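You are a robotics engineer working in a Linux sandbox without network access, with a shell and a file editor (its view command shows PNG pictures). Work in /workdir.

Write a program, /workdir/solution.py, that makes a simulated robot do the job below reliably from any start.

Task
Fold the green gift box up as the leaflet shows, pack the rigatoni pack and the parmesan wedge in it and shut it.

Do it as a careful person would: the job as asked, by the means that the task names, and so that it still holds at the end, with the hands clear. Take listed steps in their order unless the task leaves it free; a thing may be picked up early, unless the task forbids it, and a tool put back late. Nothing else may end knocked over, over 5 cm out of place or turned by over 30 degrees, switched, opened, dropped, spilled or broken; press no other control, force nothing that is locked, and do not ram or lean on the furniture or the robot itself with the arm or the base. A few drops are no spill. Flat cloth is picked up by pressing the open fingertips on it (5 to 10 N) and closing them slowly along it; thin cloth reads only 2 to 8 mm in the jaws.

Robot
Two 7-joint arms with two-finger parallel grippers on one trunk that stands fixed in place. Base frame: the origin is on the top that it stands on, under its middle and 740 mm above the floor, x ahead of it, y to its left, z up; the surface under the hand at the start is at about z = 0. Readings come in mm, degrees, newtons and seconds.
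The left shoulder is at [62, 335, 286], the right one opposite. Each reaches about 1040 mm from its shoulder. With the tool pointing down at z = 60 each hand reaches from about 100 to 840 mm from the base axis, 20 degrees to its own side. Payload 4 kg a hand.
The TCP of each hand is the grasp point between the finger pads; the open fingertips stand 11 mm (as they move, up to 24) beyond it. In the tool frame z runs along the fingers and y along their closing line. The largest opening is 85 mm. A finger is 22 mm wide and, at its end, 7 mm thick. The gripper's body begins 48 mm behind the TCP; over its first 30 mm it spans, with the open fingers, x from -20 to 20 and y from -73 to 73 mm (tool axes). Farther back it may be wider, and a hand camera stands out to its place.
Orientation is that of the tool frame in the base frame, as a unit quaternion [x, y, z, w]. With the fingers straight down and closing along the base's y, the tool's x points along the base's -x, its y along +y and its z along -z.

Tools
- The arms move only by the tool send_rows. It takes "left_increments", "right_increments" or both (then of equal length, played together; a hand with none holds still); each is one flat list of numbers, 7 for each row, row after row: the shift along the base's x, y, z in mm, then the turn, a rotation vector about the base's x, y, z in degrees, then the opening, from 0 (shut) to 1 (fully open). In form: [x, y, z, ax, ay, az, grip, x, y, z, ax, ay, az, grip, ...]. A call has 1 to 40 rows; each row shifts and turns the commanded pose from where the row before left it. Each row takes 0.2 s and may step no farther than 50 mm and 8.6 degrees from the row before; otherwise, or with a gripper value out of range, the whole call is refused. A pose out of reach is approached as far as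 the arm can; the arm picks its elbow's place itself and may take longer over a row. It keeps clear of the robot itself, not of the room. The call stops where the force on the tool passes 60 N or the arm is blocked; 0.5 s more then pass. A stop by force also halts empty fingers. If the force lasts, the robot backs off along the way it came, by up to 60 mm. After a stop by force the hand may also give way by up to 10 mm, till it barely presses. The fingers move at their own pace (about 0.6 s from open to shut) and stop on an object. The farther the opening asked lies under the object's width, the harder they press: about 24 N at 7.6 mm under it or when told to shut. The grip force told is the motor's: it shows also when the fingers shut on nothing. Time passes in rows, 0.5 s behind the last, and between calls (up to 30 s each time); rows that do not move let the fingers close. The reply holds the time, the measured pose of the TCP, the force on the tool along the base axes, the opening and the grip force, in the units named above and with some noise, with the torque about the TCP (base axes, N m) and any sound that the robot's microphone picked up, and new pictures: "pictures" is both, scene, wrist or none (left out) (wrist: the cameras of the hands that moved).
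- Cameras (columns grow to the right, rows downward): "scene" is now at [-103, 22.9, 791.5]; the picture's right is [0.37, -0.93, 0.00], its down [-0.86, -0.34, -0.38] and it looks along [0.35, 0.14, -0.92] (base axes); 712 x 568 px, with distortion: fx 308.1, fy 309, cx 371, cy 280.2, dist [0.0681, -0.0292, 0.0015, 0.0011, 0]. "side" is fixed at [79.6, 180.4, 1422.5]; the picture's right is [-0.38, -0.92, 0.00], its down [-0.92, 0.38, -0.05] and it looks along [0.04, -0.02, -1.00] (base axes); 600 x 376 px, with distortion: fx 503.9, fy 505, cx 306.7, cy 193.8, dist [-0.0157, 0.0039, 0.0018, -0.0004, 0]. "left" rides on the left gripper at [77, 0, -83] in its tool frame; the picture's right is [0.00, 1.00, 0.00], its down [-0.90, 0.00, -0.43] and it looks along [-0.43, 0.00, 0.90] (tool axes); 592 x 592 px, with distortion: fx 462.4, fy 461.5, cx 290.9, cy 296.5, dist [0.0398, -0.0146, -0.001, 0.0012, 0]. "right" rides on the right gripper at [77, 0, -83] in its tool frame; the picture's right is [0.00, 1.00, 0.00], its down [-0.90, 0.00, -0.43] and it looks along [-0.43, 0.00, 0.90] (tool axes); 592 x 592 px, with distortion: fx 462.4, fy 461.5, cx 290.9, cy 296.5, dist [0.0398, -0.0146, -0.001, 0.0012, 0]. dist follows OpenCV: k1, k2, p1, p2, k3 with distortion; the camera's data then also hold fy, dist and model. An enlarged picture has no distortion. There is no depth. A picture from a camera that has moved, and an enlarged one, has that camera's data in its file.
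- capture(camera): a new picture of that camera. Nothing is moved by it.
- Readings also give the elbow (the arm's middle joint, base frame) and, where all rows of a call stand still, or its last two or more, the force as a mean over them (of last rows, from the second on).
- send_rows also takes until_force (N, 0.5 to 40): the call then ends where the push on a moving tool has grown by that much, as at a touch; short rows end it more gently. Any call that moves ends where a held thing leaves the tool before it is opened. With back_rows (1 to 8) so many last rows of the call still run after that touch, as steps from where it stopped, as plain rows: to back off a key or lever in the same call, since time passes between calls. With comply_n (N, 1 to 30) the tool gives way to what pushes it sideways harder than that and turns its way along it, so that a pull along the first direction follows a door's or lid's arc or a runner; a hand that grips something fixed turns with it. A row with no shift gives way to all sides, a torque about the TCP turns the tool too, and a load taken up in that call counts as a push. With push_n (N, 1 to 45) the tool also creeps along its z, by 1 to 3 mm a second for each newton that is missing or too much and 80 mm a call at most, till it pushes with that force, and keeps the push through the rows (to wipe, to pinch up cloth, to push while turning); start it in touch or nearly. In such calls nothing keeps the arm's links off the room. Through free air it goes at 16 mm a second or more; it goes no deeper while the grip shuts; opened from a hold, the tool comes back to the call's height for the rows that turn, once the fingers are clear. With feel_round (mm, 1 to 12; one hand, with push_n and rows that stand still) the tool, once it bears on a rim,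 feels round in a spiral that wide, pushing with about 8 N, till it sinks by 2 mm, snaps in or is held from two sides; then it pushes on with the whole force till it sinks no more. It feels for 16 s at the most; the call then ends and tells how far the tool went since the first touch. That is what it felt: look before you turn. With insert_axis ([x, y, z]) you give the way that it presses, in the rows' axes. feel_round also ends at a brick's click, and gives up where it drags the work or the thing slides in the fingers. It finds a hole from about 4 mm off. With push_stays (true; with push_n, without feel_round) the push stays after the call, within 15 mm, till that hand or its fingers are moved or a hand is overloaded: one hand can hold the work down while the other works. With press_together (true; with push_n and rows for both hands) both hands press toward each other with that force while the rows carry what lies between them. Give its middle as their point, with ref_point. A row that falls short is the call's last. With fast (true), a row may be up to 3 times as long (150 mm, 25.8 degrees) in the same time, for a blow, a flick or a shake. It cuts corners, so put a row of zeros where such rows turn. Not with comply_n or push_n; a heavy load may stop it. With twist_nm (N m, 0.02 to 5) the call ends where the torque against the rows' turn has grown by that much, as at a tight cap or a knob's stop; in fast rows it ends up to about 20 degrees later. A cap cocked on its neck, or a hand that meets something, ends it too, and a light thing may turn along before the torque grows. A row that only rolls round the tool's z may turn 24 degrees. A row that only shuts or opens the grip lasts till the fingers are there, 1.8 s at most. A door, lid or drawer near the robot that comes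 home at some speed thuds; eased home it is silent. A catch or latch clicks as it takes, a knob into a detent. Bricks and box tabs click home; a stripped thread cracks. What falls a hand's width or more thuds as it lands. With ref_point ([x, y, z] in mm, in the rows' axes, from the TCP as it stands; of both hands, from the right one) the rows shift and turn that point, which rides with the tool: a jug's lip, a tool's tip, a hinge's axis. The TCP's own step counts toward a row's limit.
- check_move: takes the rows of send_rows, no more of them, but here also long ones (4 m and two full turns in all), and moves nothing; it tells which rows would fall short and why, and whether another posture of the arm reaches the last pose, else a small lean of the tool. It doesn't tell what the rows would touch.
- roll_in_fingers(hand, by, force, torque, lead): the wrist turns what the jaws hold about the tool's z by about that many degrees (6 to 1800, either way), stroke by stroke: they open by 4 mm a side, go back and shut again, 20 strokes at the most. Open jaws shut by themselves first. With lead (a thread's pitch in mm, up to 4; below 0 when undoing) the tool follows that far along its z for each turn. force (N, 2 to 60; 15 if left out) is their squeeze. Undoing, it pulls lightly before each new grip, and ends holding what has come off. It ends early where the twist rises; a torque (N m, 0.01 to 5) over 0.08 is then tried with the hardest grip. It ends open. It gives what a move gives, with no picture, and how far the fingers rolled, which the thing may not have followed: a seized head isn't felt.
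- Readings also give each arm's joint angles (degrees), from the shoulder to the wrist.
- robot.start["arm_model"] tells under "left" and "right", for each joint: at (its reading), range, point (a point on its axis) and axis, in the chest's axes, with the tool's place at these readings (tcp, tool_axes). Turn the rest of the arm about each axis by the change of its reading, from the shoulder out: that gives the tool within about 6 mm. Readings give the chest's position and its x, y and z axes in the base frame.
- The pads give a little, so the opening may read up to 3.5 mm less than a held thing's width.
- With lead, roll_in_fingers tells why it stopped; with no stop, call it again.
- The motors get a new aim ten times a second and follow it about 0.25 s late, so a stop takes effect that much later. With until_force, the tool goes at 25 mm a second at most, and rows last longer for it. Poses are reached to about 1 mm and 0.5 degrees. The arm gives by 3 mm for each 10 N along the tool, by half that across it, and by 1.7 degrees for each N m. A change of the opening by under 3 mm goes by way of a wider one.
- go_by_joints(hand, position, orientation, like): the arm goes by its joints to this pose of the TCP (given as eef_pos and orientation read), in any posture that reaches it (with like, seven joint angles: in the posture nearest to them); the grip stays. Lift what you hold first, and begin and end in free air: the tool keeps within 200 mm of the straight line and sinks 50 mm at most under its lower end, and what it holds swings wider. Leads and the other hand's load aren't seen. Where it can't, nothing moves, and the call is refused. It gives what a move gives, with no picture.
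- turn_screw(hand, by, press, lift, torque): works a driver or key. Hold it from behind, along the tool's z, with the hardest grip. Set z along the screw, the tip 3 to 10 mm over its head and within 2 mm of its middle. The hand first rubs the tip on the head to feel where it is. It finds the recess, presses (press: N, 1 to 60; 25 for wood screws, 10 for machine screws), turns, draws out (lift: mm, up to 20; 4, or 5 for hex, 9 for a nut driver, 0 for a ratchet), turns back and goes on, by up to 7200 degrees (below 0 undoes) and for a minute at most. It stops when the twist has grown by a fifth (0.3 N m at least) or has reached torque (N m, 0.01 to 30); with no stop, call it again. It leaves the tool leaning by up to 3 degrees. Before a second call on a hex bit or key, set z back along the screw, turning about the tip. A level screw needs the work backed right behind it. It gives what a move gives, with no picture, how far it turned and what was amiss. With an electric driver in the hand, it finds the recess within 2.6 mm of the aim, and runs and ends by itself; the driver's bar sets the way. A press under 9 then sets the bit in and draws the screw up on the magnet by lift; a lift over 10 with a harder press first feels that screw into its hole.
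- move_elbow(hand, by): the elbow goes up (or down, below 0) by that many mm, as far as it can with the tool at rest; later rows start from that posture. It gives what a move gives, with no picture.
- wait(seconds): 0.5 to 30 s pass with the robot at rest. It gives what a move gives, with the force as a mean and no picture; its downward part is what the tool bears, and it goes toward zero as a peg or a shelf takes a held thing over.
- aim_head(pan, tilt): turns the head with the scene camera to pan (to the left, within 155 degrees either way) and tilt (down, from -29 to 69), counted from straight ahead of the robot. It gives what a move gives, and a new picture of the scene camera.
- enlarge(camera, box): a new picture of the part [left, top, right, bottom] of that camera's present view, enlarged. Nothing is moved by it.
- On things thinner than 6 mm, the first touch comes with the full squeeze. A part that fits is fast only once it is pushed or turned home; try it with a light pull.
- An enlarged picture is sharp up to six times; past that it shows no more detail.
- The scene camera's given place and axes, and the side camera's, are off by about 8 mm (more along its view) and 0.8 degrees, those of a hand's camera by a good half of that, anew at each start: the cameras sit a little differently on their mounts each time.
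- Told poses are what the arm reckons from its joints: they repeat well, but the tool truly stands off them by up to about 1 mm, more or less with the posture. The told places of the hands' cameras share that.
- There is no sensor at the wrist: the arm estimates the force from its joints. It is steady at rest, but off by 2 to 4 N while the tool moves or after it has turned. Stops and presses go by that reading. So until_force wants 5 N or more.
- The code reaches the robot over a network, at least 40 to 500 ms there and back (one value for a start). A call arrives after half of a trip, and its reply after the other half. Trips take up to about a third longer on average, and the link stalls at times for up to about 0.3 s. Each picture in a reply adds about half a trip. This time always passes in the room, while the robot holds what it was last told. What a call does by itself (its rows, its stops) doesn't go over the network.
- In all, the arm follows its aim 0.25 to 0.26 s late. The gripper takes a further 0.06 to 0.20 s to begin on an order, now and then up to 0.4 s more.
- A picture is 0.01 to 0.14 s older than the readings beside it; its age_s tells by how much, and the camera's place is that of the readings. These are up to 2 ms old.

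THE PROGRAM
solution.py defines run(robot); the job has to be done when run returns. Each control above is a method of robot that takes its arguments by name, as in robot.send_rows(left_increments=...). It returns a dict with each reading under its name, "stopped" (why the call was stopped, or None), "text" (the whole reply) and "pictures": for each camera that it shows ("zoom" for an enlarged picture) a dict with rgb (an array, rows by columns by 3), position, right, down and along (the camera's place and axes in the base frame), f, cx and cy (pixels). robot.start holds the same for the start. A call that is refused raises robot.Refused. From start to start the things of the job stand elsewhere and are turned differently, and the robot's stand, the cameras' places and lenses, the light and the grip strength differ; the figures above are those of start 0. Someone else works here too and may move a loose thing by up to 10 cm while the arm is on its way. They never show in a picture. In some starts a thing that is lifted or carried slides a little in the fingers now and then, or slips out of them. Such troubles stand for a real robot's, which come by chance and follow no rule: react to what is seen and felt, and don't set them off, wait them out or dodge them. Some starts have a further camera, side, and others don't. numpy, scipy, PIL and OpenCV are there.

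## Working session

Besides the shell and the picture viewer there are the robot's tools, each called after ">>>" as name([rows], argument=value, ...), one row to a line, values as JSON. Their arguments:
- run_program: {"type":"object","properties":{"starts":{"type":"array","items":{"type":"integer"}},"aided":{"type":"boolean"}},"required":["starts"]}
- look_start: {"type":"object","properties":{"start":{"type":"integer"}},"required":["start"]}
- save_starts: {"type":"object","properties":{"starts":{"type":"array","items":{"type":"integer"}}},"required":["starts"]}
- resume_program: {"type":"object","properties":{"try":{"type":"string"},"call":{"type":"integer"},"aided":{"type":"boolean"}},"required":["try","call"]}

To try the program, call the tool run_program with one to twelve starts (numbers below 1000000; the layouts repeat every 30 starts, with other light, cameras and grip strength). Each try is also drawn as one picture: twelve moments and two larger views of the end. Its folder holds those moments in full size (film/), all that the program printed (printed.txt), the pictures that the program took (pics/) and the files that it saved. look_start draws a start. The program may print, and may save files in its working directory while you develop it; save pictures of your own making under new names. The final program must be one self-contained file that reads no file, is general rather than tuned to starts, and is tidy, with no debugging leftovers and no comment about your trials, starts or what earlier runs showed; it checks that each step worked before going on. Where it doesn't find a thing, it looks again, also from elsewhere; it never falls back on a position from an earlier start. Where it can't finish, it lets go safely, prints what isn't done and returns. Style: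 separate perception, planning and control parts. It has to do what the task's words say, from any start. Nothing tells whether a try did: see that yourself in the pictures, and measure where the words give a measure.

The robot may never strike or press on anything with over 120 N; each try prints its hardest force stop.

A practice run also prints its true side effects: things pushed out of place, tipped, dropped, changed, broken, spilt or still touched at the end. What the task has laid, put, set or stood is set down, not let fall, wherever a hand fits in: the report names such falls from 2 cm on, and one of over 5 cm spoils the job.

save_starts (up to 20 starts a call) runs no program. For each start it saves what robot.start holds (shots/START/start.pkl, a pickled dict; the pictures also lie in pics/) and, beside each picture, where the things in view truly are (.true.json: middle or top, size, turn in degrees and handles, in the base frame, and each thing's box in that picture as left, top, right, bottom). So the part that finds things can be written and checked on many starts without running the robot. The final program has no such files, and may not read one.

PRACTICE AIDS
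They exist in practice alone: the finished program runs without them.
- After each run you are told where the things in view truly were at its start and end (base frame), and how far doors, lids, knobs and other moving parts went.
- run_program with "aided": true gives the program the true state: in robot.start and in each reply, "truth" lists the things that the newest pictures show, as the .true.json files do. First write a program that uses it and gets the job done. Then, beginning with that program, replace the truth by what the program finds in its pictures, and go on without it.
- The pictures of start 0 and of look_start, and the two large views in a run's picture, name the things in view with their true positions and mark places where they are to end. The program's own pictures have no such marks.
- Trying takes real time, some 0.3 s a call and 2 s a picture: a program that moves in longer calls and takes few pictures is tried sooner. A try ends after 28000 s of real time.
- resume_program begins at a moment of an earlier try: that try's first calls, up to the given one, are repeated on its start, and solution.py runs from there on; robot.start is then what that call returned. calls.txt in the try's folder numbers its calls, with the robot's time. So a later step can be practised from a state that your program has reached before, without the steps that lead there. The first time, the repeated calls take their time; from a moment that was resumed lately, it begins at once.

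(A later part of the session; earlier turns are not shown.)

```bash
cd /workdir; cat src/head.py src/control.py src/model.py
```

```text
"""Folds the green gift box as its leaflet shows, packs the rigatoni and the parmesan and shuts it."""
import re
from collections import namedtuple
from contextlib import suppress
from itertools import product

import cv2
import numpy as np
from scipy.ndimage import map_coordinates
from scipy.optimize import least_squares
from scipy.spatial.transform import Rotation


def wrapped(degrees):
    return (degrees + 180.0) % 360.0 - 180.0


def sind(degrees):
    return np.sin(np.radians(degrees))


def cosd(degrees):
    return np.cos(np.radians(degrees))
# ---------------------------------------------------------------------------------------------
# Control: hand poses, rows, touch
# ---------------------------------------------------------------------------------------------
# A hand pose is the vector [x, y, z, lean_x, lean_y, facing, gap]: the middle between the ends of
# the fingers, the degrees by which the wrist leans toward +x and +y, the heading of the hand's
# camera (counted on without wrapping, so that the wrist never turns through its stop) and the
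# opening in mm.
LEFT, RIGHT = 1, -1
HAND = {LEFT: "left", RIGHT: "right"}
FULL_GAP = 85.0
HALF_PAD = 11.0
WRIST_TO_TIP = 333.0
WIDEST_ELBOW = 360.0


class Trouble(Exception):
    """A step that did not work out."""


def shoulder(side):
    return np.array([62.0, side * 335.0, 286.0])


def finger_reach(gap):
    """How far the ends of the fingers stand beyond the TCP."""
    return np.sqrt(57.15 ** 2 - (gap / 2 - 5.3) ** 2) - 33.2


def tool_axes(pose):
    lean = Rotation.from_rotvec([-pose[4], pose[3], 0.0], degrees=True)
    return (lean * Rotation.from_euler("z", pose[5], degrees=True)).as_matrix() @ np.diag([1.0, -1.0, -1.0])


def tcp_of(pose):
    return pose[:3] - tool_axes(pose)[:, 2] * finger_reach(pose[6])


def hand_pose(x, y, z, lean_x=0.0, lean_y=0.0, facing=0.0, gap=0.0):
    return np.array([x, y, z, lean_x, lean_y, facing, gap], float)


def shifted(pose, x=0.0, y=0.0, z=0.0):
    return pose + hand_pose(x, y, z)


def at_height(pose, z):
    return shifted(pose, z=z - pose[2])


def with_gap(pose, gap):
    return np.append(pose[:6], gap)


def withdrawn(pose, by):
    """The pose drawn back along the fingers."""
    return shifted(pose, *(-by * tool_axes(pose)[:, 2]))


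def opened(pose, gap):
    """The pose with another opening and the wrist where it was."""
    return withdrawn(with_gap(pose, gap), finger_reach(pose[6]) - finger_reach(gap))


def wrist_of(pose):
    return withdrawn(pose, WRIST_TO_TIP)[:3]


def azimuth(side, pose):
    """The heading from the shoulder to the wrist. The last joint stands at its difference to the facing."""
    x, y = (wrist_of(pose) - shoulder(side))[:2]
    return np.degrees(np.arctan2(y, x))


def posture(side, pose):
    """About the joint angles for an upright hand at this pose, with the elbow up."""
    heading = azimuth(side, pose)
    return [-side * heading, 8.0, 0.0, 127.0, 0.0, 45.0, side * (heading - pose[5])]


class Hands:
    """Moves both hands along lists of poses and keeps track of what they were last told."""

    def __init__(self, robot):
        self.robot = robot
        self.reply = robot.start
        self.clicks = 0
        self.aim = {side: self.measured(side, self._facing_by_joints(side)) for side in HAND}

    def _facing_by_joints(self, side):
        x, y = self.read(side, "eef_pos")[:2] - shoulder(side)[:2]
        return np.degrees(np.arctan2(y, x)) - side * self.read(side, "joint angles")[6]

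    def read(self, side, name):
        return np.array(self.reply[f"{HAND[side]}_{name}"], float)

    def force(self, side):
        return self.read(side, "contact_force")

    def width(self, side):
        return float(self.read(side, "grip_width"))

    def astray(self, side, like=None):
        """Whether the arm has left the posture with the elbow up and the wrist unwound, or the one given."""
        return np.abs(self.read(side, "joint angles") - (like or posture(side, self.aim[side])))[[2, 4, 6]].max() > 20.0

    def give(self, side):
        """How far the fingers stand off their aim, which tells what pushes on them."""
        return (self.measured(side) - self.aim[side])[:3]

    def measured(self, side, facing_near=None):
        axes = Rotation.from_quat(self.read(side, "orientation")).as_matrix()
        gap = float(np.clip(self.read(side, "grip_width"), 0.0, FULL_GAP))
        back = -axes[:, 2]
        lean = back[:2] / max(np.hypot(*back[:2]), 1e-9) * np.degrees(np.arccos(np.clip(back[2], -1, 1)))
        camera = Rotation.from_rotvec([lean[1], -lean[0], 0.0], degrees=True).apply(axes[:, 0])
        near = self.aim[side][5] if facing_near is None else facing_near
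        facing = near + wrapped(np.degrees(np.arctan2(camera[1], camera[0])) - near)
        return hand_pose(*(self.read(side, "eef_pos") + axes[:, 2] * finger_reach(gap)), *lean, facing, gap)

    def move(self, paths, step=45.0, turn=8.0, carrying=False, **options):
        """Plays the paths {side: pose or list of poses} together, pose by pose."""
        todo = self._subdivided(paths, step, turn)
        while len(next(iter(todo.values()))):
            rows = {f"{HAND[side]}_increments": self._rows([self.aim[side], *line[:40]]) for side, line in todo.items()}
            self.reply = self.robot.send_rows(**rows, **options)
            lines = self.reply["text"].splitlines()
            self.clicks += sum(line.count("click") for line in lines if line.startswith("heard"))
            self.aim |= {side: line[:40][-1] for side, line in todo.items()}
            stop = self.reply["stopped"]
            if not stop:
                todo = {side: line[40:] for side, line in todo.items()}
                self._check_reach(lines, todo)
                continue
            aims = {side: [aim] for side, aim in self.aim.items()}
            self.aim = {side: with_gap(self.measured(side), aim[6]) for side, aim in self.aim.items()}
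            if carrying or "left the tool" not in stop:
                raise Trouble(stop)
            row = int(re.search(r"row (\d+)", stop).group(1))
            todo = self._subdivided(aims | {side: line[row - 1:] for side, line in todo.items()}, step, turn)

    def _check_reach(self, lines, sides):
        for line in lines:
            if "out of reach" in line:
                self.aim |= {side: with_gap(self.measured(side), self.aim[side][6]) for side in sides}
                raise Trouble(line)

    def _subdivided(self, paths, step, turn):
        """The paths from the present aim on, with one pose for each row."""
        paths = {side: np.atleast_2d(path) for side, path in paths.items()}
        lines = {side: [self.aim[side]] for side in paths}
        for i in range(max(len(path) for path in paths.values())):
            legs = {side: (lines[side][-1], path[min(i, len(path) - 1)]) for side, path in paths.items()}
            count = max(self._rows_needed(a, b, step, turn) for a, b in legs.values())
            for side, (a, b) in legs.items():
                lines[side] += [a + (b - a) * k / count for k in range(1, count + 1)]
        return {side: line[1:] for side, line in lines.items()}

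    @staticmethod
    def _rows_needed(a, b, step, turn):
        angle = np.hypot(*(b - a)[3:5]) + abs(b[5] - a[5])
        way = np.linalg.norm((b - a)[:3]) + 0.42 * np.hypot(*(b - a)[3:5]) + 0.2 * abs(b[6] - a[6])
        return max(1, int(np.ceil(way / step - 1e-6)), int(np.ceil(angle / turn - 1e-6)))

    @staticmethod
    def _rows(poses):
        rows = []
        for a, b in zip(poses, poses[1:]):
            turn = Rotation.from_matrix(tool_axes(b) @ tool_axes(a).T).as_rotvec(degrees=True)
            rows += [*(tcp_of(b) - tcp_of(a)), *turn, np.clip(b[6] / FULL_GAP, 0.0, 1.0)]
        return [round(float(value), 4) for value in rows]

    def wait(self, seconds):
        self.reply = self.robot.wait(seconds=float(seconds))

    def draw_elbow_in(self, side):
        """Raises an elbow that has swung out to the side, where the room may have a wall."""
        if side * self.read(side, "elbow")[1] > WIDEST_ELBOW:
            self.reply = self.robot.move_elbow(hand=HAND[side], by=60.0)

    def go_by_joints(self, side, pose, like=None):
        """Goes through free air to the pose, into a posture with the elbow up and the wrist unwound, or `like` another."""
        pose, like = with_gap(pose, self.aim[side][6]), like or posture(side, pose)
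        for _ in range(3):
            self.reply = self.robot.go_by_joints(hand=HAND[side], position=tcp_of(pose).tolist(), like=like,
                                                 orientation=Rotation.from_matrix(tool_axes(pose)).as_quat().tolist())
            self.aim[side] = pose
            if self.reply["stopped"]:
                self.aim = {side: with_gap(self.measured(side, self._facing_by_joints(side)), self.aim[side][6]) for side in HAND}
                raise Trouble(self.reply["stopped"])
            if not self.astray(side, like):
                return
            log('   ASTRAY', side, self.read(side, "joint angles"), np.array(like))  # dev


# ---------------------------------------------------------------------------------------------
# The box: panels, creases and where they stand
# ---------------------------------------------------------------------------------------------
# Box frame: the origin lies under the middle of the floor, u points to the lid, v to the left.
CARD = 3.0
HALF_DEPTH, HALF_WIDTH = 54.2, 88.2
WALL, LID, TUCK = 63.0, 104.6, 57.5
LID_HINGE = HALF_DEPTH + WALL
TUCK_HINGE = LID_HINGE + LID
EAR_HINGE, EAR = 85.0, 49.5
WING_HINGE, WING = 77.0, 55.0
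STRIP = 6.8
INNER_HINGE = HALF_WIDTH + WALL + STRIP
STRIP_MIDDLE = INNER_HINGE - STRIP / 2
INNER = 63.0


def _creases():
    """{panel: (parent, a point on its crease, the way the flat panel points from there)}"""
    creases = {"front": ("floor", (-HALF_DEPTH, 0.0), (-1.0, 0.0)),
               "back": ("floor", (HALF_DEPTH, 0.0), (1.0, 0.0)),
               "lid": ("back", (LID_HINGE, 0.0), (1.0, 0.0)),
               "tuck": ("lid", (TUCK_HINGE, 0.0), (1.0, 0.0))}
    for side, name in HAND.items():
        for panel, parent, v in (("front ear", "front", EAR_HINGE), ("back ear", "back", EAR_HINGE),
                                 ("wing", "lid", WING_HINGE), ("outer", "floor", HALF_WIDTH),
                                 ("strip", f"{name} outer", HALF_WIDTH + WALL),
                                 ("inner", f"{name} strip", INNER_HINGE)):
            creases[f"{name} {panel}"] = (parent, (0.0, side * v), (0.0, float(side)))
    return creases


def _outlines():
    """{panel: corners of the flat panel}"""
    def both_sides(half):
        return half + [(u, -v) for u, v in reversed(half)]

    end = TUCK_HINGE + TUCK
    outlines = {"floor": both_sides([(-HALF_DEPTH, HALF_WIDTH), (HALF_DEPTH, HALF_WIDTH)]),
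                "front": both_sides([(-LID_HINGE, EAR_HINGE), (-HALF_DEPTH, EAR_HINGE)]),
                "back": both_sides([(HALF_DEPTH, EAR_HINGE), (LID_HINGE, EAR_HINGE)]),
                "lid": both_sides([(LID_HINGE, WING_HINGE), (TUCK_HINGE, WING_HINGE)]),
                "tuck": both_sides([(TUCK_HINGE, 73.0)] + [(end - 20 + 20 * sind(a), 53 + 20 * cosd(a))
                                                          for a in (0, 30, 60, 90)])}
    ear = [(58.8, EAR_HINGE), (62.2, 135.0), (100.8, 135.0), (115.0, 109.5), (116.3, EAR_HINGE)]
    halves = {"back ear": ear, "front ear": [(-u, v) for u, v in ear],
              "wing": [(120.5, WING_HINGE), (122.0, 85.0), (126.0, 95.0), (132.5, 104.0), (141.5, 114.0),
                       (152.5, 123.0), (166.5, 132.0), (197.8, 132.0), (217.2, WING_HINGE)],
              "outer": [(-56.5, HALF_WIDTH), (-56.5, HALF_WIDTH + WALL), (56.5, HALF_WIDTH + WALL), (56.5, HALF_WIDTH)],
              "strip": [(-56.5, HALF_WIDTH + WALL), (-52.5, INNER_HINGE), (52.5, INNER_HINGE), (56.5, HALF_WIDTH + WALL)],
              "inner": [(-52.3, INNER_HINGE), (-49.3, INNER_HINGE + INNER), (49.3, INNER_HINGE + INNER),
                        (52.3, INNER_HINGE)]}
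    for side, name in HAND.items():
        outlines.update({f"{name} {panel}": [(u, side * v) for u, v in half] for panel, half in halves.items()})
    return {panel: np.array(corners) for panel, corners in outlines.items()}


CREASES = _creases()
OUTLINES = _outlines()


def children(panel):
    return [name for name, (parent, _, _) in CREASES.items() if parent == panel]


def both(panel, angle):
    return {f"{name} {panel}": angle for name in HAND.values()}


class Frame:
    """A place and a heading on the table."""

    def __init__(self, x, y, yaw):
        self.x, self.y, self.yaw = float(x), float(y), float(yaw)
        self.turn = np.array([[cosd(yaw), -sind(yaw)], [sind(yaw), cosd(yaw)]])

    def placed(self, points):
        return np.asarray(points) @ self.turn.T + [self.x, self.y]

    def local(self, points):
        return (np.asarray(points) - [self.x, self.y]) @ self.turn

    def distance(self, other):
        return np.hypot(self.x - other.x, self.y - other.y)

    def pose(self, u, v, z, lean_u=0.0, lean_v=0.0, facing=0.0, gap=0.0):
        """A hand pose given in this frame."""
        return hand_pose(*self.placed([u, v]), z, *(self.turn @ [lean_u, lean_v]), facing + self.yaw, gap)


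class Box(Frame):
    """Where the box stands and how far each crease is folded, in degrees."""

    def __init__(self, x, y, yaw, folds=None):
        super().__init__(x, y, yaw)
        self.folds = {panel: 0.0 for panel in CREASES} | (folds or {})

    def moved_to(self, x, y, yaw):
        return Box(x, y, yaw, self.folds)

    def folded(self, folds):
        return Box(self.x, self.y, self.yaw, self.folds | folds)

    def frames(self):
        """{panel: 4 x 4 matrix from the flat blank's coordinates to the base frame}"""
        floor = np.eye(4)
        floor[:2, :2], floor[:2, 3] = self.turn, (self.x, self.y)
        frames = {"floor": floor}
        for panel, (parent, point, way) in CREASES.items():
            turn = np.eye(4)
            turn[:3, :3] = cv2.Rodrigues(np.array([way[1], -way[0], 0.0]) * np.radians(self.folds[panel]))[0]
            pivot = np.array([*point, CARD / 2])
            turn[:3, 3] = pivot - turn[:3, :3] @ pivot
            frames[panel] = frames[parent] @ turn
        return frames

    def spot(self, panel, u, v, z=CARD / 2):
        """Where a point of the flat blank is now, in the box frame."""
        return (self.moved_to(0.0, 0.0, 0.0).frames()[panel] @ [u, v, z, 1.0])[:3]


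# What goes into the box, in the order of packing: its outline round its centre of area, whether it is
# pale, the height of the finger ends when they grip it, the least and the most that the grip then
# reads, and the height and opening at which the fingers let go of it between the walls.
Food = namedtuple("Food", "name outline pale grip_height widths packed_height packed_gap")
FOODS = (Food("rigatoni pack", ((-54, -26), (54, -26), (54, 26), (-54, 26)), False, 7.0, (44.0, 58.0), 23.0, 60.0),
         Food("parmesan wedge", ((-39, -24), (59, -5), (59, 5), (-39, 24)), True, 4.0, (22.0, 48.0), 27.0, 54.0))
FOOD_MIDDLE = 10.0

# The leaflet stands behind the work and leans back; its lowest pictures seem to lie so far behind its foot.
LEAFLET_LEAN, LEAFLET_MARGIN = 27.0, 22.0
```

```bash
cd /workdir; cat src/plan.py src/job.py
```

```text
# ---------------------------------------------------------------------------------------------
# Planning: hand poses and paths
# ---------------------------------------------------------------------------------------------
def on_flap(radius, angle):
    """(out, up) from its crease of a point on the underside of a flap folded by `angle`."""
    return np.array([radius * cosd(angle) + CARD / 2 * sind(angle),
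                     radius * sind(angle) + CARD / 2 * (1 - cosd(angle))])


def lifting_arc(length, angles, squeeze):
    """(out, up) of fingers that press `squeeze` mm into a flap's edge and raise it."""
    return [on_flap(length, a) - squeeze * np.array([cosd(a), sind(a) / 2]) for a in angles]


def flap_pose(box, flap, side, out, up, aside=0.0):
    """The sides of both fingers toward the edge of a flap, `out` from its crease.
    As `aside` goes to 1 the fingers draw together on their own side, to leave room for the other hand."""
    if flap == "inner":
        return box.pose(0.0, side * (STRIP_MIDDLE + out + HALF_PAD), up, lean_v=side * 1.0, facing=side * -90.0, gap=10.0)
    _, (hinge, _), (way, _) = CREASES[flap]
    return box.pose(hinge + way * (out + HALF_PAD), side * 44.0 * aside, up, lean_u=way * 1.5, lean_v=side * 4.0 * aside,
                    facing=side * -180.0, gap=FULL_GAP - 70.0 * aside)


# For each fold angle of an ear: the height of the fingers, their leans along u and v and their facing.
# They keep the gripper's linkage off the ear's top edge. Under the lid's wing a back ear is only reached from the side.
EAR_POSTURES = {-1: ((-32, 12, -19, 0, -190), (10, 12, -21, 0, -195), (35, 17, -19, 3, -195), (60, 25, -11, 6, -190),
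                     (90, 30, 0, 9, -180), (120, 22, 10, 9, -180), (155, 11, 17, 6, -180)),
                1: ((33, 27, -10, 9, -177), (60, 27, -7, 9, -178), (90, 28, -5, 9, -180), (120, 22, -10, 9, -180),
                    (155, 11, -15, 6, -180))}
FROM_THE_SIDE = (-45, 20, 0, 39, 90), (40, 20, 0, 36, 90), (115, 22, 2, 32, 150)
# Joint angles at which the wrist, not the elbow, makes the hand lean sideways.
WRIST_TURNED = [5.0, 30.0, 0.0, 138.0, -76.0, 37.0, -22.0]


def ear_pose(box, wall, side, angle, postures=None):
    """Shut fingers against the outer face of an ear folded by `angle`; wall is 1 at the back, -1 in front."""
    angles, *columns = zip(*postures or EAR_POSTURES[wall])
    z, lean_u, lean_v, facing = (np.interp(angle, angles, column) for column in columns)
    along, outward = np.array([-wall * sind(angle), cosd(angle)]), np.array([wall * cosd(angle), sind(angle)])
    hinge = np.array([wall * (HALF_DEPTH + z * cosd(box.folds["back" if wall > 0 else "front"])), EAR_HINGE])
    u, v = hinge + 36.0 * along + (CARD / 2 + np.abs(outward) @ [HALF_PAD, 10.0]) * outward
    return box.pose(u, side * v, z, lean_u, side * lean_v, side * facing)


def straddle_pose(box, side, v, z, lean, gap, outer):
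    """Fingers across a side wall, with the end of the outer or the inner pad at (v, z)."""
    half = (-1 if outer else 1) * gap / 2
    return box.pose(0.0, side * (v + half * cosd(lean)), z - half * sind(lean), 8.0, side * lean, side * -178.0, gap)


def roll_pose(box, side, u, z, lean, gap):
    """Fingers on both faces of a rolled side wall."""
    return box.pose(u, side * (HALF_WIDTH - STRIP / 2), z, lean_u=lean, facing=side * -178.0, gap=gap)


def lid_pose(box, side, back, lid, lean=0.0, depth=-9.5, gap=0.0, du=0.0):
    """The fingers `depth` below the tuck flap's crease, with the back wall and the lid folded by these angles."""
    u = HALF_DEPTH + WALL * cosd(back) + LID * cosd(back + lid) - depth * sind(lean)
    z = CARD / 2 + WALL * sind(back) + LID * sind(back + lid) - depth * cosd(lean)
    return box.pose(u + du, side * 25.0, z, lean_u=lean, facing=side * -90.0, gap=gap)


def station(side, facing, aside=False):
    """A pose in free air beside the box, or far aside of it, where a hand waits and turns."""
    x, y, z = (310.0, 335.0, 240.0) if aside else (280.0, 210.0, 215.0)
    return hand_pose(x, side * y, z, facing=side * facing, gap=FULL_GAP * aside)


def tuck_pinch(box, side, facing, lid, lean, above=9.0, gap=0.0):
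    """Fingers across the tuck flap of the standing box, their ends `above` its crease."""
    u, _, z = box.folded({"lid": lid}).spot("lid", TUCK_HINGE, 0.0)
    return box.pose(u + above * sind(lean), side * 35.0, z + above * cosd(lean), lean, side * 6.0, side * facing, gap)


def wing_pose(box, side, angle, radius=42.0):
    """Shut fingers against the outer face of a wing of the raised lid."""
    along, outward = np.array([sind(angle), cosd(angle)]), np.array([-cosd(angle), sind(angle)])
    inward, v = [CARD / 2, WING_HINGE] + radius * along + (CARD / 2 + np.abs(outward) @ [HALF_PAD, 9.0]) * outward
    u, _, z = box.spot("lid", LID_HINGE + 63.0, 0.0, inward)
    lean_u, lean_v = np.interp(angle, [0.0, 90.0, 160.0], [2.0, -5.0, -16.0]), np.interp(angle, [60.0, 160.0], [8.0, 13.0])
    return box.pose(u, side * v, z, lean_u, side * lean_v, side * -180.0)


def lid_held_at(box, pose):
    """The box with its lid as fingers at this pose hold it, just above the tuck flap's crease."""
    u, _, z = box.spot("back", LID_HINGE, 0.0)
    return box.folded({"lid": np.degrees(np.arctan2(pose[2] - z, box.local(pose[:2])[0] - u)) - box.folds["back"]})


def tuck_end_hook(box, side, behind, above):
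    """Open fingers astride the end of the tuck flap, the farther one so far behind and above it."""
    u, _, z = box.spot("tuck", TUCK_HINGE + TUCK, 0.0)
    return box.pose(u + behind - FULL_GAP / 2, side * 38.0, z + above, -4.0, side * 10.0, side * 90.0, FULL_GAP)


def tuck_end_push(box, side, lid, ahead=0.0):
    """The sides of both fingers against the end of the tuck flap, from in front."""
    u, _, z = box.folded({"lid": lid}).spot("tuck", TUCK_HINGE + TUCK, 0.0)
    return box.pose(u - HALF_PAD - ahead, side * 35.0, max(z - 22.0, 12.0), -6.0, side * 4.0, side * -170.0, 30.0)


def tucked_in(box):
    u, _, z = box.spot("tuck", TUCK_HINGE + TUCK, 0.0)
    return u > -HALF_DEPTH - 8.0 and z < WALL - 3.0


def lid_angle(box):
    """How far the lid has come round from lying flat behind the box: 90 is upright, 180 is shut."""
    return box.folds["back"] + box.folds["lid"]


def corner_pose(box, side, lid, tuck, on_lid, on_tuck, clear=0.0):
    """One finger end on the lid and one on the tuck flap, so far from the crease between them."""
    folded = box.folded({"lid": lid, "tuck": tuck})
    rear, front = folded.spot("lid", TUCK_HINGE - on_lid, 0.0, 0.0), folded.spot("tuck", TUCK_HINGE + on_tuck, 0.0, -clear)
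    (u, _, z), (du, _, dz) = (rear + front) / 2, rear - front
    return box.pose(u, side * 38.0, z, np.degrees(np.arctan2(-dz, du)), side * 3.0, side * -90.0, np.hypot(du, dz))


def hook_pose(box, side, lid, lean, on_lid=12.0, gap=FULL_GAP):
    """Open fingers over the tuck flap, the farther one against the back of the lid."""
    u, _, z = box.folded({"lid": lid}).spot("lid", TUCK_HINGE - on_lid, 0.0, 0.0)
    return box.pose(u - gap / 2 * cosd(lean), side * 38.0, z + gap / 2 * sind(lean), lean, side * 3.0, side * -90.0, gap)


def profile_pose(box, side):
    """A pose from which the hand's camera sees the lid from the side."""
    x, y = np.clip([box.x + 20.0, side * box.y + 155.0], [280.0, 60.0], [340.0, 175.0])
    return hand_pose(x, side * y, 215.0, lean_y=side * 35.0, facing=side * 90.0, gap=FULL_GAP)


def wall_top_pose(box, side):
    """Open fingers on the top of a finished side wall, clear of the lid."""
    return box.pose(-2.0, side * 94.0, WALL + CARD + 1.0, lean_v=side * 21.0, facing=side * 90.0, gap=70.0)


def blank_shift(box, foot):
    """How far the flat blank lies from where its tuck flap can be lifted."""
    end = min(foot, 430.0) - 55.0 - 49.0 * abs(sind(box.yaw))
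    return np.array([end - box.placed([TUCK_HINGE + TUCK, 0.0])[0], -box.placed([110.0, 0.0])[1]])


def drag_poses(box, shift, u):
    """The nearer hand, and from where to where it rubs over the flat card at `u`, which follows some two thirds of the way."""
    middle = box.placed([u, 0.0])
    side = LEFT if middle[1] > 0.0 else RIGHT
    start = middle - 0.2 * shift
    end = start + shift * (1.35 + 4.0 / np.linalg.norm(shift))
    near = min((start - shoulder(side)[:2], end - shoulder(side)[:2]), key=np.linalg.norm)
    heading = np.degrees(np.arctan2(near[1], near[0]))
    lean = np.degrees(np.arcsin(max(0.0, 268.0 - np.linalg.norm(near)) / WRIST_TO_TIP))
    return side, *(hand_pose(*point, HALF_PAD * sind(lean) + 1.0, lean * cosd(heading), lean * sind(heading), heading)
                   for point in (start, end))


def calibration_poses(box):
    """Pairs of poses from which the hands' cameras see the flat blank from several sides."""
    x, y = box.placed([80.0, 0.0])
    return [{side: hand_pose(max(x + ahead, 200.0 + out - 130.0), y + side * out, 215.0, facing=side * facing, gap=FULL_GAP) for side in HAND}
            for ahead, out, facing in ((110.0, 130.0, 0.0), (20.0, 130.0, 80.0), (90.0, 180.0, -70.0))]


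def awkwardness(side, pose, foot):
    """What speaks against a low hand pose; infinite where the arm cannot take it or would meet something."""
    def room_to_leaflet(point):
        return (foot - point[0]) * cosd(LEAFLET_LEAN) + point[2] * sind(LEAFLET_LEAN)

    wrist, camera = wrist_of(pose), pose[:3] + tool_axes(pose) @ [92.0, 0.0, -107.0]
    twist = abs(azimuth(side, pose) - pose[5])
    if (np.linalg.norm(wrist - shoulder(side)) < 258.0 or twist > 163.0 or room_to_leaflet(wrist) < 70.0 or camera[2] < 42.0
            or min(np.hypot(*point[:2]) for point in (wrist, camera, camera - shoulder(side))) < 110.0):
        return np.inf
    return max(0.0, 35.0 - room_to_leaflet(camera)) + 0.1 * max(0.0, abs(wrist[1]) - 380.0) + 0.1 * max(0.0, twist - 130.0)


def plan_carry(side, food, spot, goals, most_lean, foot, facing_now=None):
    """The easiest way to carry food level from `spot` to one of the `goals` {frame: cost}, as poses at the height of the grip.
    Near its own shoulder the arm only reaches the table if the hand leans, which it can along the food's length."""
    best = np.inf, None
    for turn, lean in product((0.0, 180.0), np.arange(-most_lean, most_lean + 1, 5.0)):
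        def pose_at(x, y, yaw):
            return Frame(x, y, yaw).pose(0.0, 0.0, max(food.grip_height, 3.0 + HALF_PAD * sind(abs(lean))), lean, 0.0, turn)

        first = pose_at(spot.x, spot.y, spot.yaw)
        heading = azimuth(side, first)
        start = np.array([spot.x, spot.y, heading + wrapped(first[5] - heading) - turn])
        base = abs(lean) + awkwardness(side, pose_at(*start), foot)
        if facing_now is not None:
            base += 0.2 * abs(start[2] + turn - facing_now)
        for goal, half_turns in product(goals, (-1, 0, 1)):
            spin = wrapped(2 * (goal.yaw - start[2])) / 2 + 180.0 * half_turns
            cost = base + 0.05 * abs(spin) + goals[goal]
            if cost < best[0]:
                path = [pose_at(*place) for place in np.linspace(start, [goal.x, goal.y, start[2] + spin], 7)]
                cost += max(awkwardness(side, pose, foot) for pose in path[1:])
                best = min(best, (cost, path), key=lambda plan: plan[0])
    return best[1]


def beside_box(side, box):
    return {Frame(*box.placed([1.0, side * 185.0]), box.yaw + 90.0): 0.0}


def parking_spots(side, foot):
    """{frame: cost} of places beside the room that the folding takes up, and of some that are only good for a new grip."""
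    best = min(330.0, foot - 80.0)
    spots = {Frame(x, side * (348.0 + 0.4 * abs(yaw)), yaw): 0.05 * (best - x) + 0.1 * abs(yaw)
             for x, yaw in product(np.linspace(best, 230.0, 4), (0.0, 20.0, -20.0, 35.0, -35.0))}
    return spots | {Frame(x, side * y, yaw): 100.0 for x, y, yaw in product((best, 260.0), (320.0, 250.0), (0.0, 45.0, 90.0, 135.0))}


def room_to_blank(food, spot, box, shift):
    """The least distance between the food and the flat blank while that slides by `shift`."""
    corners = spot.placed(food.outline)
    rim = np.vstack([corners, (corners + np.roll(corners, 1, axis=0)) / 2])
    points = box.local(np.vstack([rim - part * shift for part in np.linspace(0.0, 1.15, 7)]))
    return min(-cv2.pointPolygonTest(outline.astype(np.float32), tuple(point), True) for outline in OUTLINES.values() for point in points)


def in_the_way(food, spot):
    return np.abs(spot.placed(food.outline)[:, 1]).min() < 296.0 or abs(spot.y) < 330.0


# ---------------------------------------------------------------------------------------------
# The job: stages, each of which looks, acts and checks
# ---------------------------------------------------------------------------------------------
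# A stage's `states` are the folds that it may leave behind when it breaks off.
Stage = namedtuple("Stage", "name method arguments states", defaults=((), ({},)))
ATTEMPTS = 6
SHUT = 175.0
# The y of the box while a side wall is rolled. It leaves the arm room to lean out without its elbow passing the table's side.
ROLLING_PLACE = {RIGHT: 60.0, LEFT: -115.0}


def states(creases, *rows):
    return [dict(zip(creases, row)) for row in rows]


class Job:
    def __init__(self, robot):
        self.hands, self.eyes = Hands(robot), Eyes(robot)
        self.troubles = Trouble, robot.Refused
        self.box = self.view = self.foot = None
        self.worker = LEFT

    def stages(self):
        """The stages in the leaflet's order."""
        yield Stage("find the blank", self.survey)
        for side, food in zip((LEFT, RIGHT), FOODS):
            yield Stage(f"take the {food.name} out of the blank's way", self.clear_way, (side, food))
        yield Stage("slide the blank to the middle", self.place_blank)
        for side, food in zip((LEFT, RIGHT), FOODS):
            yield Stage(f"put the {food.name} aside", self.park, (side, food))
        yield Stage("fold the back wall", self.back_wall, (), states(
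            ("back", "lid", "tuck"), (0, 0, 5), (0, 0, 57), (15, 8, 40), (35, 5, 15), (60, -5, 5), (84, -20, 5)))
        yield Stage("fold the front wall", self.front_wall, (), states(("front",), (5,), (40,), (85,)))
        for side in (-self.worker, self.worker):
            yield Stage(f"fold the {HAND[side]} ears", self.ears, (side,))
        yield Stage("stand the walls upright", self.walls_upright, (RIGHT,))
        for side in (RIGHT, LEFT):
            yield Stage(f"roll the {HAND[side]} wall", self.side_wall, (side,), states(
                [f"{HAND[side]} {panel}" for panel in ("outer", "strip", "inner")],
                (0, 0, 0), (0, 6, 22), (25, 12, 25), (45, 15, 35), (50, 30, 65), (90, 80, 100)))
        for side, food in zip((LEFT, RIGHT), FOODS):
            yield Stage(f"pack the {food.name}", self.pack, (side, food))
        for side in (RIGHT, LEFT):
            yield Stage(f"fold the {HAND[side]} wing", self.wing, (side,), states(("lid",), (-16,)))
        yield Stage("shut the lid", self.shut, (), states(("lid", "tuck"), (-15, 15), (-15, 50), (15, 50), (45, 50), (85, 90)))
< truncated lines 270-271 >
...def attempt(self, stage):
        """Runs a stage, again after letting go and looking if it breaks off. Tells whether it was done."""
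        for again in range(ATTEMPTS):
            try:
                if again:
                    self.recover(stage)
                stage.method(*stage.arguments)
                return True
            except self.troubles as trouble:
                print(f"{stage.name}: {trouble}")
                show(self.hands, f'TROUBLE {trouble}', q=True)  # dev
        return False

    def recover(self, stage):
        let_go(self.hands)
        stand_aside(self.hands)
        if self.box:
            self.box, self.view = self.eyes.box([self.box.folded(folds) for folds in stage.states], list(stage.states[0]))

    def leave(self):
        with suppress(*self.troubles):
            let_go(self.hands)

    def look(self, expected=None, creases=()):
        self.box, self.view = self.eyes.box([self.box.folded(expected or {})], creases)

    def step_back_and_look(self, expected=None, creases=()):
        stand_by(self.hands, {LEFT: None, RIGHT: None})
        self.look(expected, creases)

    def look_while_held(self):
        """Makes sure that the holding hand found the box where it was seen before."""
        before = self.box
        self.look()
        if self.box.distance(before) > 10.0 or abs(self.box.yaw - before.yaw) > 5.0:
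            raise Trouble("the box has moved")

    def raised(self, panel):
        """How far a panel is folded, by its cut edge in the last picture; 0 where that does not stand up."""
        box, share = scan_rims(self.view, self.box, {panel: np.arange(24.0, 131.0, 2.0)})
        log('  RIM', panel, box.folds[panel], round(share, 2))  # dev
        if share < 0.25:
            return 0.0
        self.box = box
        return box.folds[panel]

    def survey(self):
        stand_aside(self.hands)
        view = self.eyes.view("scene")
        self.box, self.view = self.eyes.box([search_box(view, Box(200.0, 0.0, 0.0), np.arange(-180.0, 180.0, 4.0))])
        self.foot = self.eyes.leaflet_foot(self.box)

    def find(self, side, food):
        """Looks for food on the table with the head, then with the hands' cameras from several places."""
        stand_aside(self.hands)
        cameras = HAND[side], "scene", HAND[-side]
        spot = self.eyes.food(food, cameras)
        for x, y, facing in ((260.0, 300.0, -60.0), (360.0, 180.0, 0.0), (300.0, 220.0, -120.0)):
            if spot:
                break
            self.hands.move({side: hand_pose(x, side * y, 250.0, facing=side * facing, gap=FULL_GAP) for side in HAND})
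            spot = self.eyes.food(food, cameras)
            stand_aside(self.hands)
        if not spot:
            raise Trouble(f"the {food.name} is not to be seen")
        return spot

    def fetch(self, side, food, spot, goals, most_lean):
        """Closes in on the food, looking again on the way, and carries it to one of the goals. Returns the last pose."""
        backs, facing = [130.0, 45.0], None
        for _ in range(9):
            path = plan_carry(side, food, spot, goals, most_lean, self.foot, facing)
            if path is None:
                break
            if abs(path[0][5] - self.hands.aim[side][5]) > 20.0:
                backs = [130.0, 45.0]
            if not backs:
                carry_food(self.hands, side, food, path)
                return path[-1]
            come_over(self.hands, side, withdrawn(with_gap(path[0], FULL_GAP), backs.pop(0)))
            seen, facing = self.eyes.food(food, [HAND[side]], near=spot), path[0][5]
            if not seen:
                break
            if seen.distance(spot) > (25.0 if backs else 5.0):
                backs = [130.0, 45.0]
            spot = seen
        raise Trouble(f"the {food.name} could not be closed in on")

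    def packable(self, side, food, spot):
        goals = beside_box(side, Frame(self.station_x(85.0), 0.0, 0.0))
        return plan_carry(side, food, spot, goals, 20.0, self.foot) is not None

    def put_aside(self, side, food, lies_well, shift):
        """Moves the food aside, clear of a blank that slides by `shift`, till it lies well. Returns where it lies."""
        for _ in range(4):
            spot = self.find(side, food)
            if lies_well(spot):
                return spot
            goals = {goal: cost for goal, cost in parking_spots(side, self.foot).items()
                     if room_to_blank(food, goal, self.box, shift) > 25.0}
            set_down(self.hands, side, self.fetch(side, food, spot, goals, 40.0), FULL_GAP)
        raise Trouble(f"the {food.name} is still in the way")

    def clear_way(self, side, food):
        def lies_well(spot):
            return room_to_blank(food, spot, self.box, shift) > min(25.0, room_to_blank(food, spot, self.box, 0.0 * shift) - 3.0)

        shift = blank_shift(self.box, self.foot)
        self.put_aside(side, food, lies_well, shift)

    def park(self, side, food):
        """Leaves the food clear of the folding, where it can be picked up for packing."""
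        return self.put_aside(side, food, lambda spot: not in_the_way(food, spot) and self.packable(side, food, spot), np.zeros(2))

    def station_x(self, room):
        """Where the box stands for a step that needs so much room between its middle and the leaflet."""
        return min(300.0, self.foot - room)

    def slide(self, shift_of, u):
        """Rubs over the blank at `u` till the shift that it still needs is small."""
        for _ in range(9):
            stand_aside(self.hands)
            self.look()
            shift = shift_of(self.box)
            if -10.0 < shift[0] < 18.0 and abs(shift[1]) < 24.0:
                return
            shift *= min(1.0, 100.0 / np.linalg.norm(shift))
            drag_blank(self.hands, self.box, shift, u)
            self.box = self.box.moved_to(self.box.x + shift[0], self.box.y + shift[1], self.box.yaw)
        raise Trouble("the blank does not follow the fingers")

    def slide_to_middle(self):
        """Leaves room for a hand between the flat blank's tuck flap and the leaflet."""
        self.slide(lambda box: blank_shift(box, self.foot), LID_HINGE + 48.0)

    def place_blank(self):
        self.slide_to_middle()
        views = []
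        for poses in calibration_poses(self.box):
            self.hands.move(poses)
            views += [self.eyes.view(name) for name in HAND.values()]
        stand_aside(self.hands)
        self.box = self.eyes.calibrate(self.box, views)
        self.foot = self.eyes.leaflet_foot(self.box)
        self.worker = LEFT if self.box.yaw > 0.0 else RIGHT

    def back_wall(self):
        hands, side = self.hands, self.worker
        x, y = min(self.foot, 430.0) - 255.0, side * 85.0
        if lid_angle(self.box) + self.box.folds["tuck"] < 40.0:
            self.box = self.box.folded({"back": 0.0, "lid": 0.0})
            if np.abs(blank_shift(self.box, self.foot)).max() > 35.0:
                self.slide_to_middle()
            hold_lid_down(hands, self.box, -side)
            self.look_while_held()
            stand_up_tuck(hands, self.box, side)
        else:
            if lid_angle(self.box) > 15.0:
                self.slide(lambda box: np.array([x - box.x, y - box.y]), -15.0)
            stand_by(hands, {side: -90.0, -side: 90.0})
        take_by_tuck(hands, self.box, side)
        self.box = self.box.moved_to(x, y, 0.0)
        hands.move({side: shifted(lid_pose(self.box, side, self.box.folds["back"], self.box.folds["lid"]), z=1.8)}, step=10, turn=2)
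        self.look({"tuck": 90.0 - self.box.folds["back"] - self.box.folds["lid"]})
        fold_back(hands, self.box, side)
        self.box = self.box.moved_to(self.station_x(85.0), side * 55.0, 0.0)
        carry_by_lid(hands, self.box, side)
        self.step_back_and_look({"back": 85.0, "lid": -19.0, "tuck": 6.0} | both("back ear", -13.0), ("back", "lid", "tuck"))
        if self.box.folds["back"] < 74.0:
            raise Trouble("the back wall does not stand")

    def front_wall(self):
        hands, side = self.hands, self.worker
        hold_floor_from_behind(hands, self.box, -side)
        fold_front(hands, self.box, side)
        hands.move({-side: withdrawn(hands.aim[-side], 100.0)})
        self.step_back_and_look({"front": 88.0} | both("front ear", -14.0), ("back", "lid"))
        if self.raised("front") < 74.0:
            raise Trouble("the front wall does not stand")

    def bring(self, x, y):
        """Slides the box by its front wall to this place, square to the robot."""
        for _ in range(3):
            if abs(self.box.x - x) < 8.0 and abs(self.box.y - y) < 12.0 and abs(self.box.yaw) < 3.5:
                return
            goal = self.box.moved_to(x, y, 0.0)
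            shift_by_front(self.hands, self.box, goal, LEFT if y + self.box.y < 0.0 else RIGHT)
            self.box = goal
            self.step_back_and_look(creases=("lid",))
            self.raised("front")
        raise Trouble("the box does not follow the fingers")

    def hold_for_ears(self, side, facing):
        self.bring(max(270.0, self.station_x(116.0)), -side * 55.0)
        stand_by(self.hands, {side: facing, -side: -180.0})
        hold_down(self.hands, -side, self.box.pose(0.0, -side * HALF_WIDTH, 0.0, facing=side * 180.0, gap=FULL_GAP), 9.0)
        self.look_while_held()

    def ears(self, side):
        ears = {-1: f"{HAND[side]} front ear", 1: f"{HAND[side]} back ear"}
        todo = [wall for wall, ear in ears.items() if self.raised(ear) < 76.0]
        self.hold_for_ears(side, 90.0)
        if 1 in todo:
            bend_back_ear(self.hands, self.box, side)
        stand_by(self.hands, {side: -180.0})
        for wall in todo:
            fold_ear(self.hands, self.box, side, wall)
        self.hands.move({-side: at_height(self.hands.aim[-side], 100.0)})
        self.step_back_and_look({ear: 87.0 for ear in ears.values()}, ("back", "lid"))
        self.raised("front")
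        if min(self.raised(ear) for ear in ears.values()) < 72.0:
            raise Trouble("an ear does not stay across the box")

    def walls_upright(self, side):
        self.hold_for_ears(side, -180.0)
        for wall in (-1, 1):
            stand_wall_upright(self.hands, self.box, side, wall)
        self.hands.move({-side: at_height(self.hands.aim[-side], 100.0)})
        self.step_back_and_look({"back": 85.0, "front": 88.0}, ("back", "lid"))
        if min(self.raised("front"), self.box.folds["back"]) < 79.0:
            raise Trouble("the walls still lean out")

    def side_wall(self, side):
        hands, name = self.hands, HAND[side]
        if hands.clicks and self.box.folds[f"{name} outer"] > 75.0:
            return
        hands.clicks = 0
        self.bring(self.station_x(75.0), ROLLING_PLACE[side])
        stand_by(hands, {side: -90.0, -side: 90.0})
        hold_down(hands, -side, self.box.pose(-2.0, -side * 42.0, 0.0, lean_v=-side * 10.0, facing=-side * 90.0, gap=10.0), 9.0)
        self.look_while_held()
        roll_side(hands, self.box, side)
        draw_back_upright(hands, self.box, -side)
        press_tabs(hands, self.box, side)
        hands.move({-side: [tuck_end_hook(self.box, -side, 10.0, -14.0), tuck_end_hook(self.box, -side, 10.0, 35.0)]}, step=15)
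        hands.go_by_joints(side, station(side, -90.0))
        if not hands.clicks:
            raise Trouble("the tabs did not click home")
        self.step_back_and_look({f"{name} outer": 90.0, f"{name} strip": 80.0, f"{name} inner": 100.0, "back": 89.0}, ("lid",))

    def pack(self, side, food):
        if food_in_box(self.view, food, self.box):
            return
        self.bring(self.station_x(85.0), 0.0)
        spot = self.find(side, food)
        if not self.packable(side, food, spot):
            spot = self.park(side, food)
        self.fetch(side, food, spot, beside_box(side, self.box), 20.0)
        self.look()
        lower_into_box(self.hands, side, food, self.box)
        self.step_back_and_look(creases=("lid",))
        if not food_in_box(self.view, food, self.box):
            raise Trouble(f"the {food.name} is not to be seen in the box")

    def wing(self, side):
        hands, wing = self.hands, f"{HAND[side]} wing"
        self.bring(self.station_x(85.0), 0.0)
        stand_by(hands, {-side: 90.0, side: -180.0})
        pinch_tuck(hands, self.box, -side, 90.0)
        self.look({"lid": -8.0})
        self.box = lid_held_at(self.box, hands.measured(-side))
        fold_wing(hands, self.box, side)
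        let_go_of_tuck(hands, -side)
        self.step_back_and_look({wing: 95.0, "lid": -15.0}, ("lid",))
        if self.raised(wing) < 84.0:
            raise Trouble("the wing does not stay across the lid")

    def hold_for_lid(self, side, facing):
        stand_by(self.hands, {side: facing, -side: 90.0})
        hold_wall_top(self.hands, self.box, -side)
        self.look_while_held()

    def look_at_lid(self):
        """Finds how the lid and its tuck flap stand, from the side, and then the box from above."""
        if self.hands.aim[LEFT][2] < 100.0:
            self.hands.move({LEFT: withdrawn(self.hands.aim[LEFT], 100.0)})
        stand_by(self.hands, {LEFT: 90.0, RIGHT: None})
        self.hands.move({LEFT: profile_pose(self.box, LEFT), RIGHT: shifted(self.hands.aim[RIGHT], y=-100.0)})
        self.box = self.eyes.lid(self.box, HAND[LEFT])
        self.step_back_and_look()

    def ready_lid(self):
        """Leaves the lid leaning back, with its tuck flap bent forward."""
        hands = self.hands
        if lid_angle(self.box) > 95.0:
            self.hold_for_lid(RIGHT, -170.0)
            push_lid_back(hands, self.box, RIGHT)
            self.look_at_lid()
        self.bring(self.station_x(85.0), 0.0)
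        self.hold_for_lid(RIGHT, -90.0)
        pinch_tuck(hands, self.box, RIGHT, -90.0)
        crease_tuck(hands, self.box, RIGHT)
        self.look_at_lid()
        if self.box.folds["tuck"] < 35.0:
            raise Trouble("the tuck flap does not stay bent")

    def shut(self):
        hands = self.hands
        self.look_at_lid()
        if lid_angle(self.box) >= SHUT or tucked_in(self.box):
            self.hold_for_lid(RIGHT, -90.0)
            hands.move({RIGHT: withdrawn(hook_pose(self.box, RIGHT, self.box.folds["lid"], 14.0, 44.0, 30.0), 40.0)})
        else:
            self.ready_lid()
            self.hold_for_lid(RIGHT, -90.0)
            steer_tuck_in(hands, self.box, RIGHT)
        press_lid(hands, self.box, RIGHT)
        self.look_at_lid()
        if lid_angle(self.box) < SHUT:
            raise Trouble("the lid is not shut")


def run(robot):
    job = Job(robot)
    for stage in job.stages():
        if not job.attempt(stage):
            print(f"Not done: {stage.name}, and what comes after it.")
            break
    else:
        print("The box is folded, packed and shut.")
    job.leave()
```

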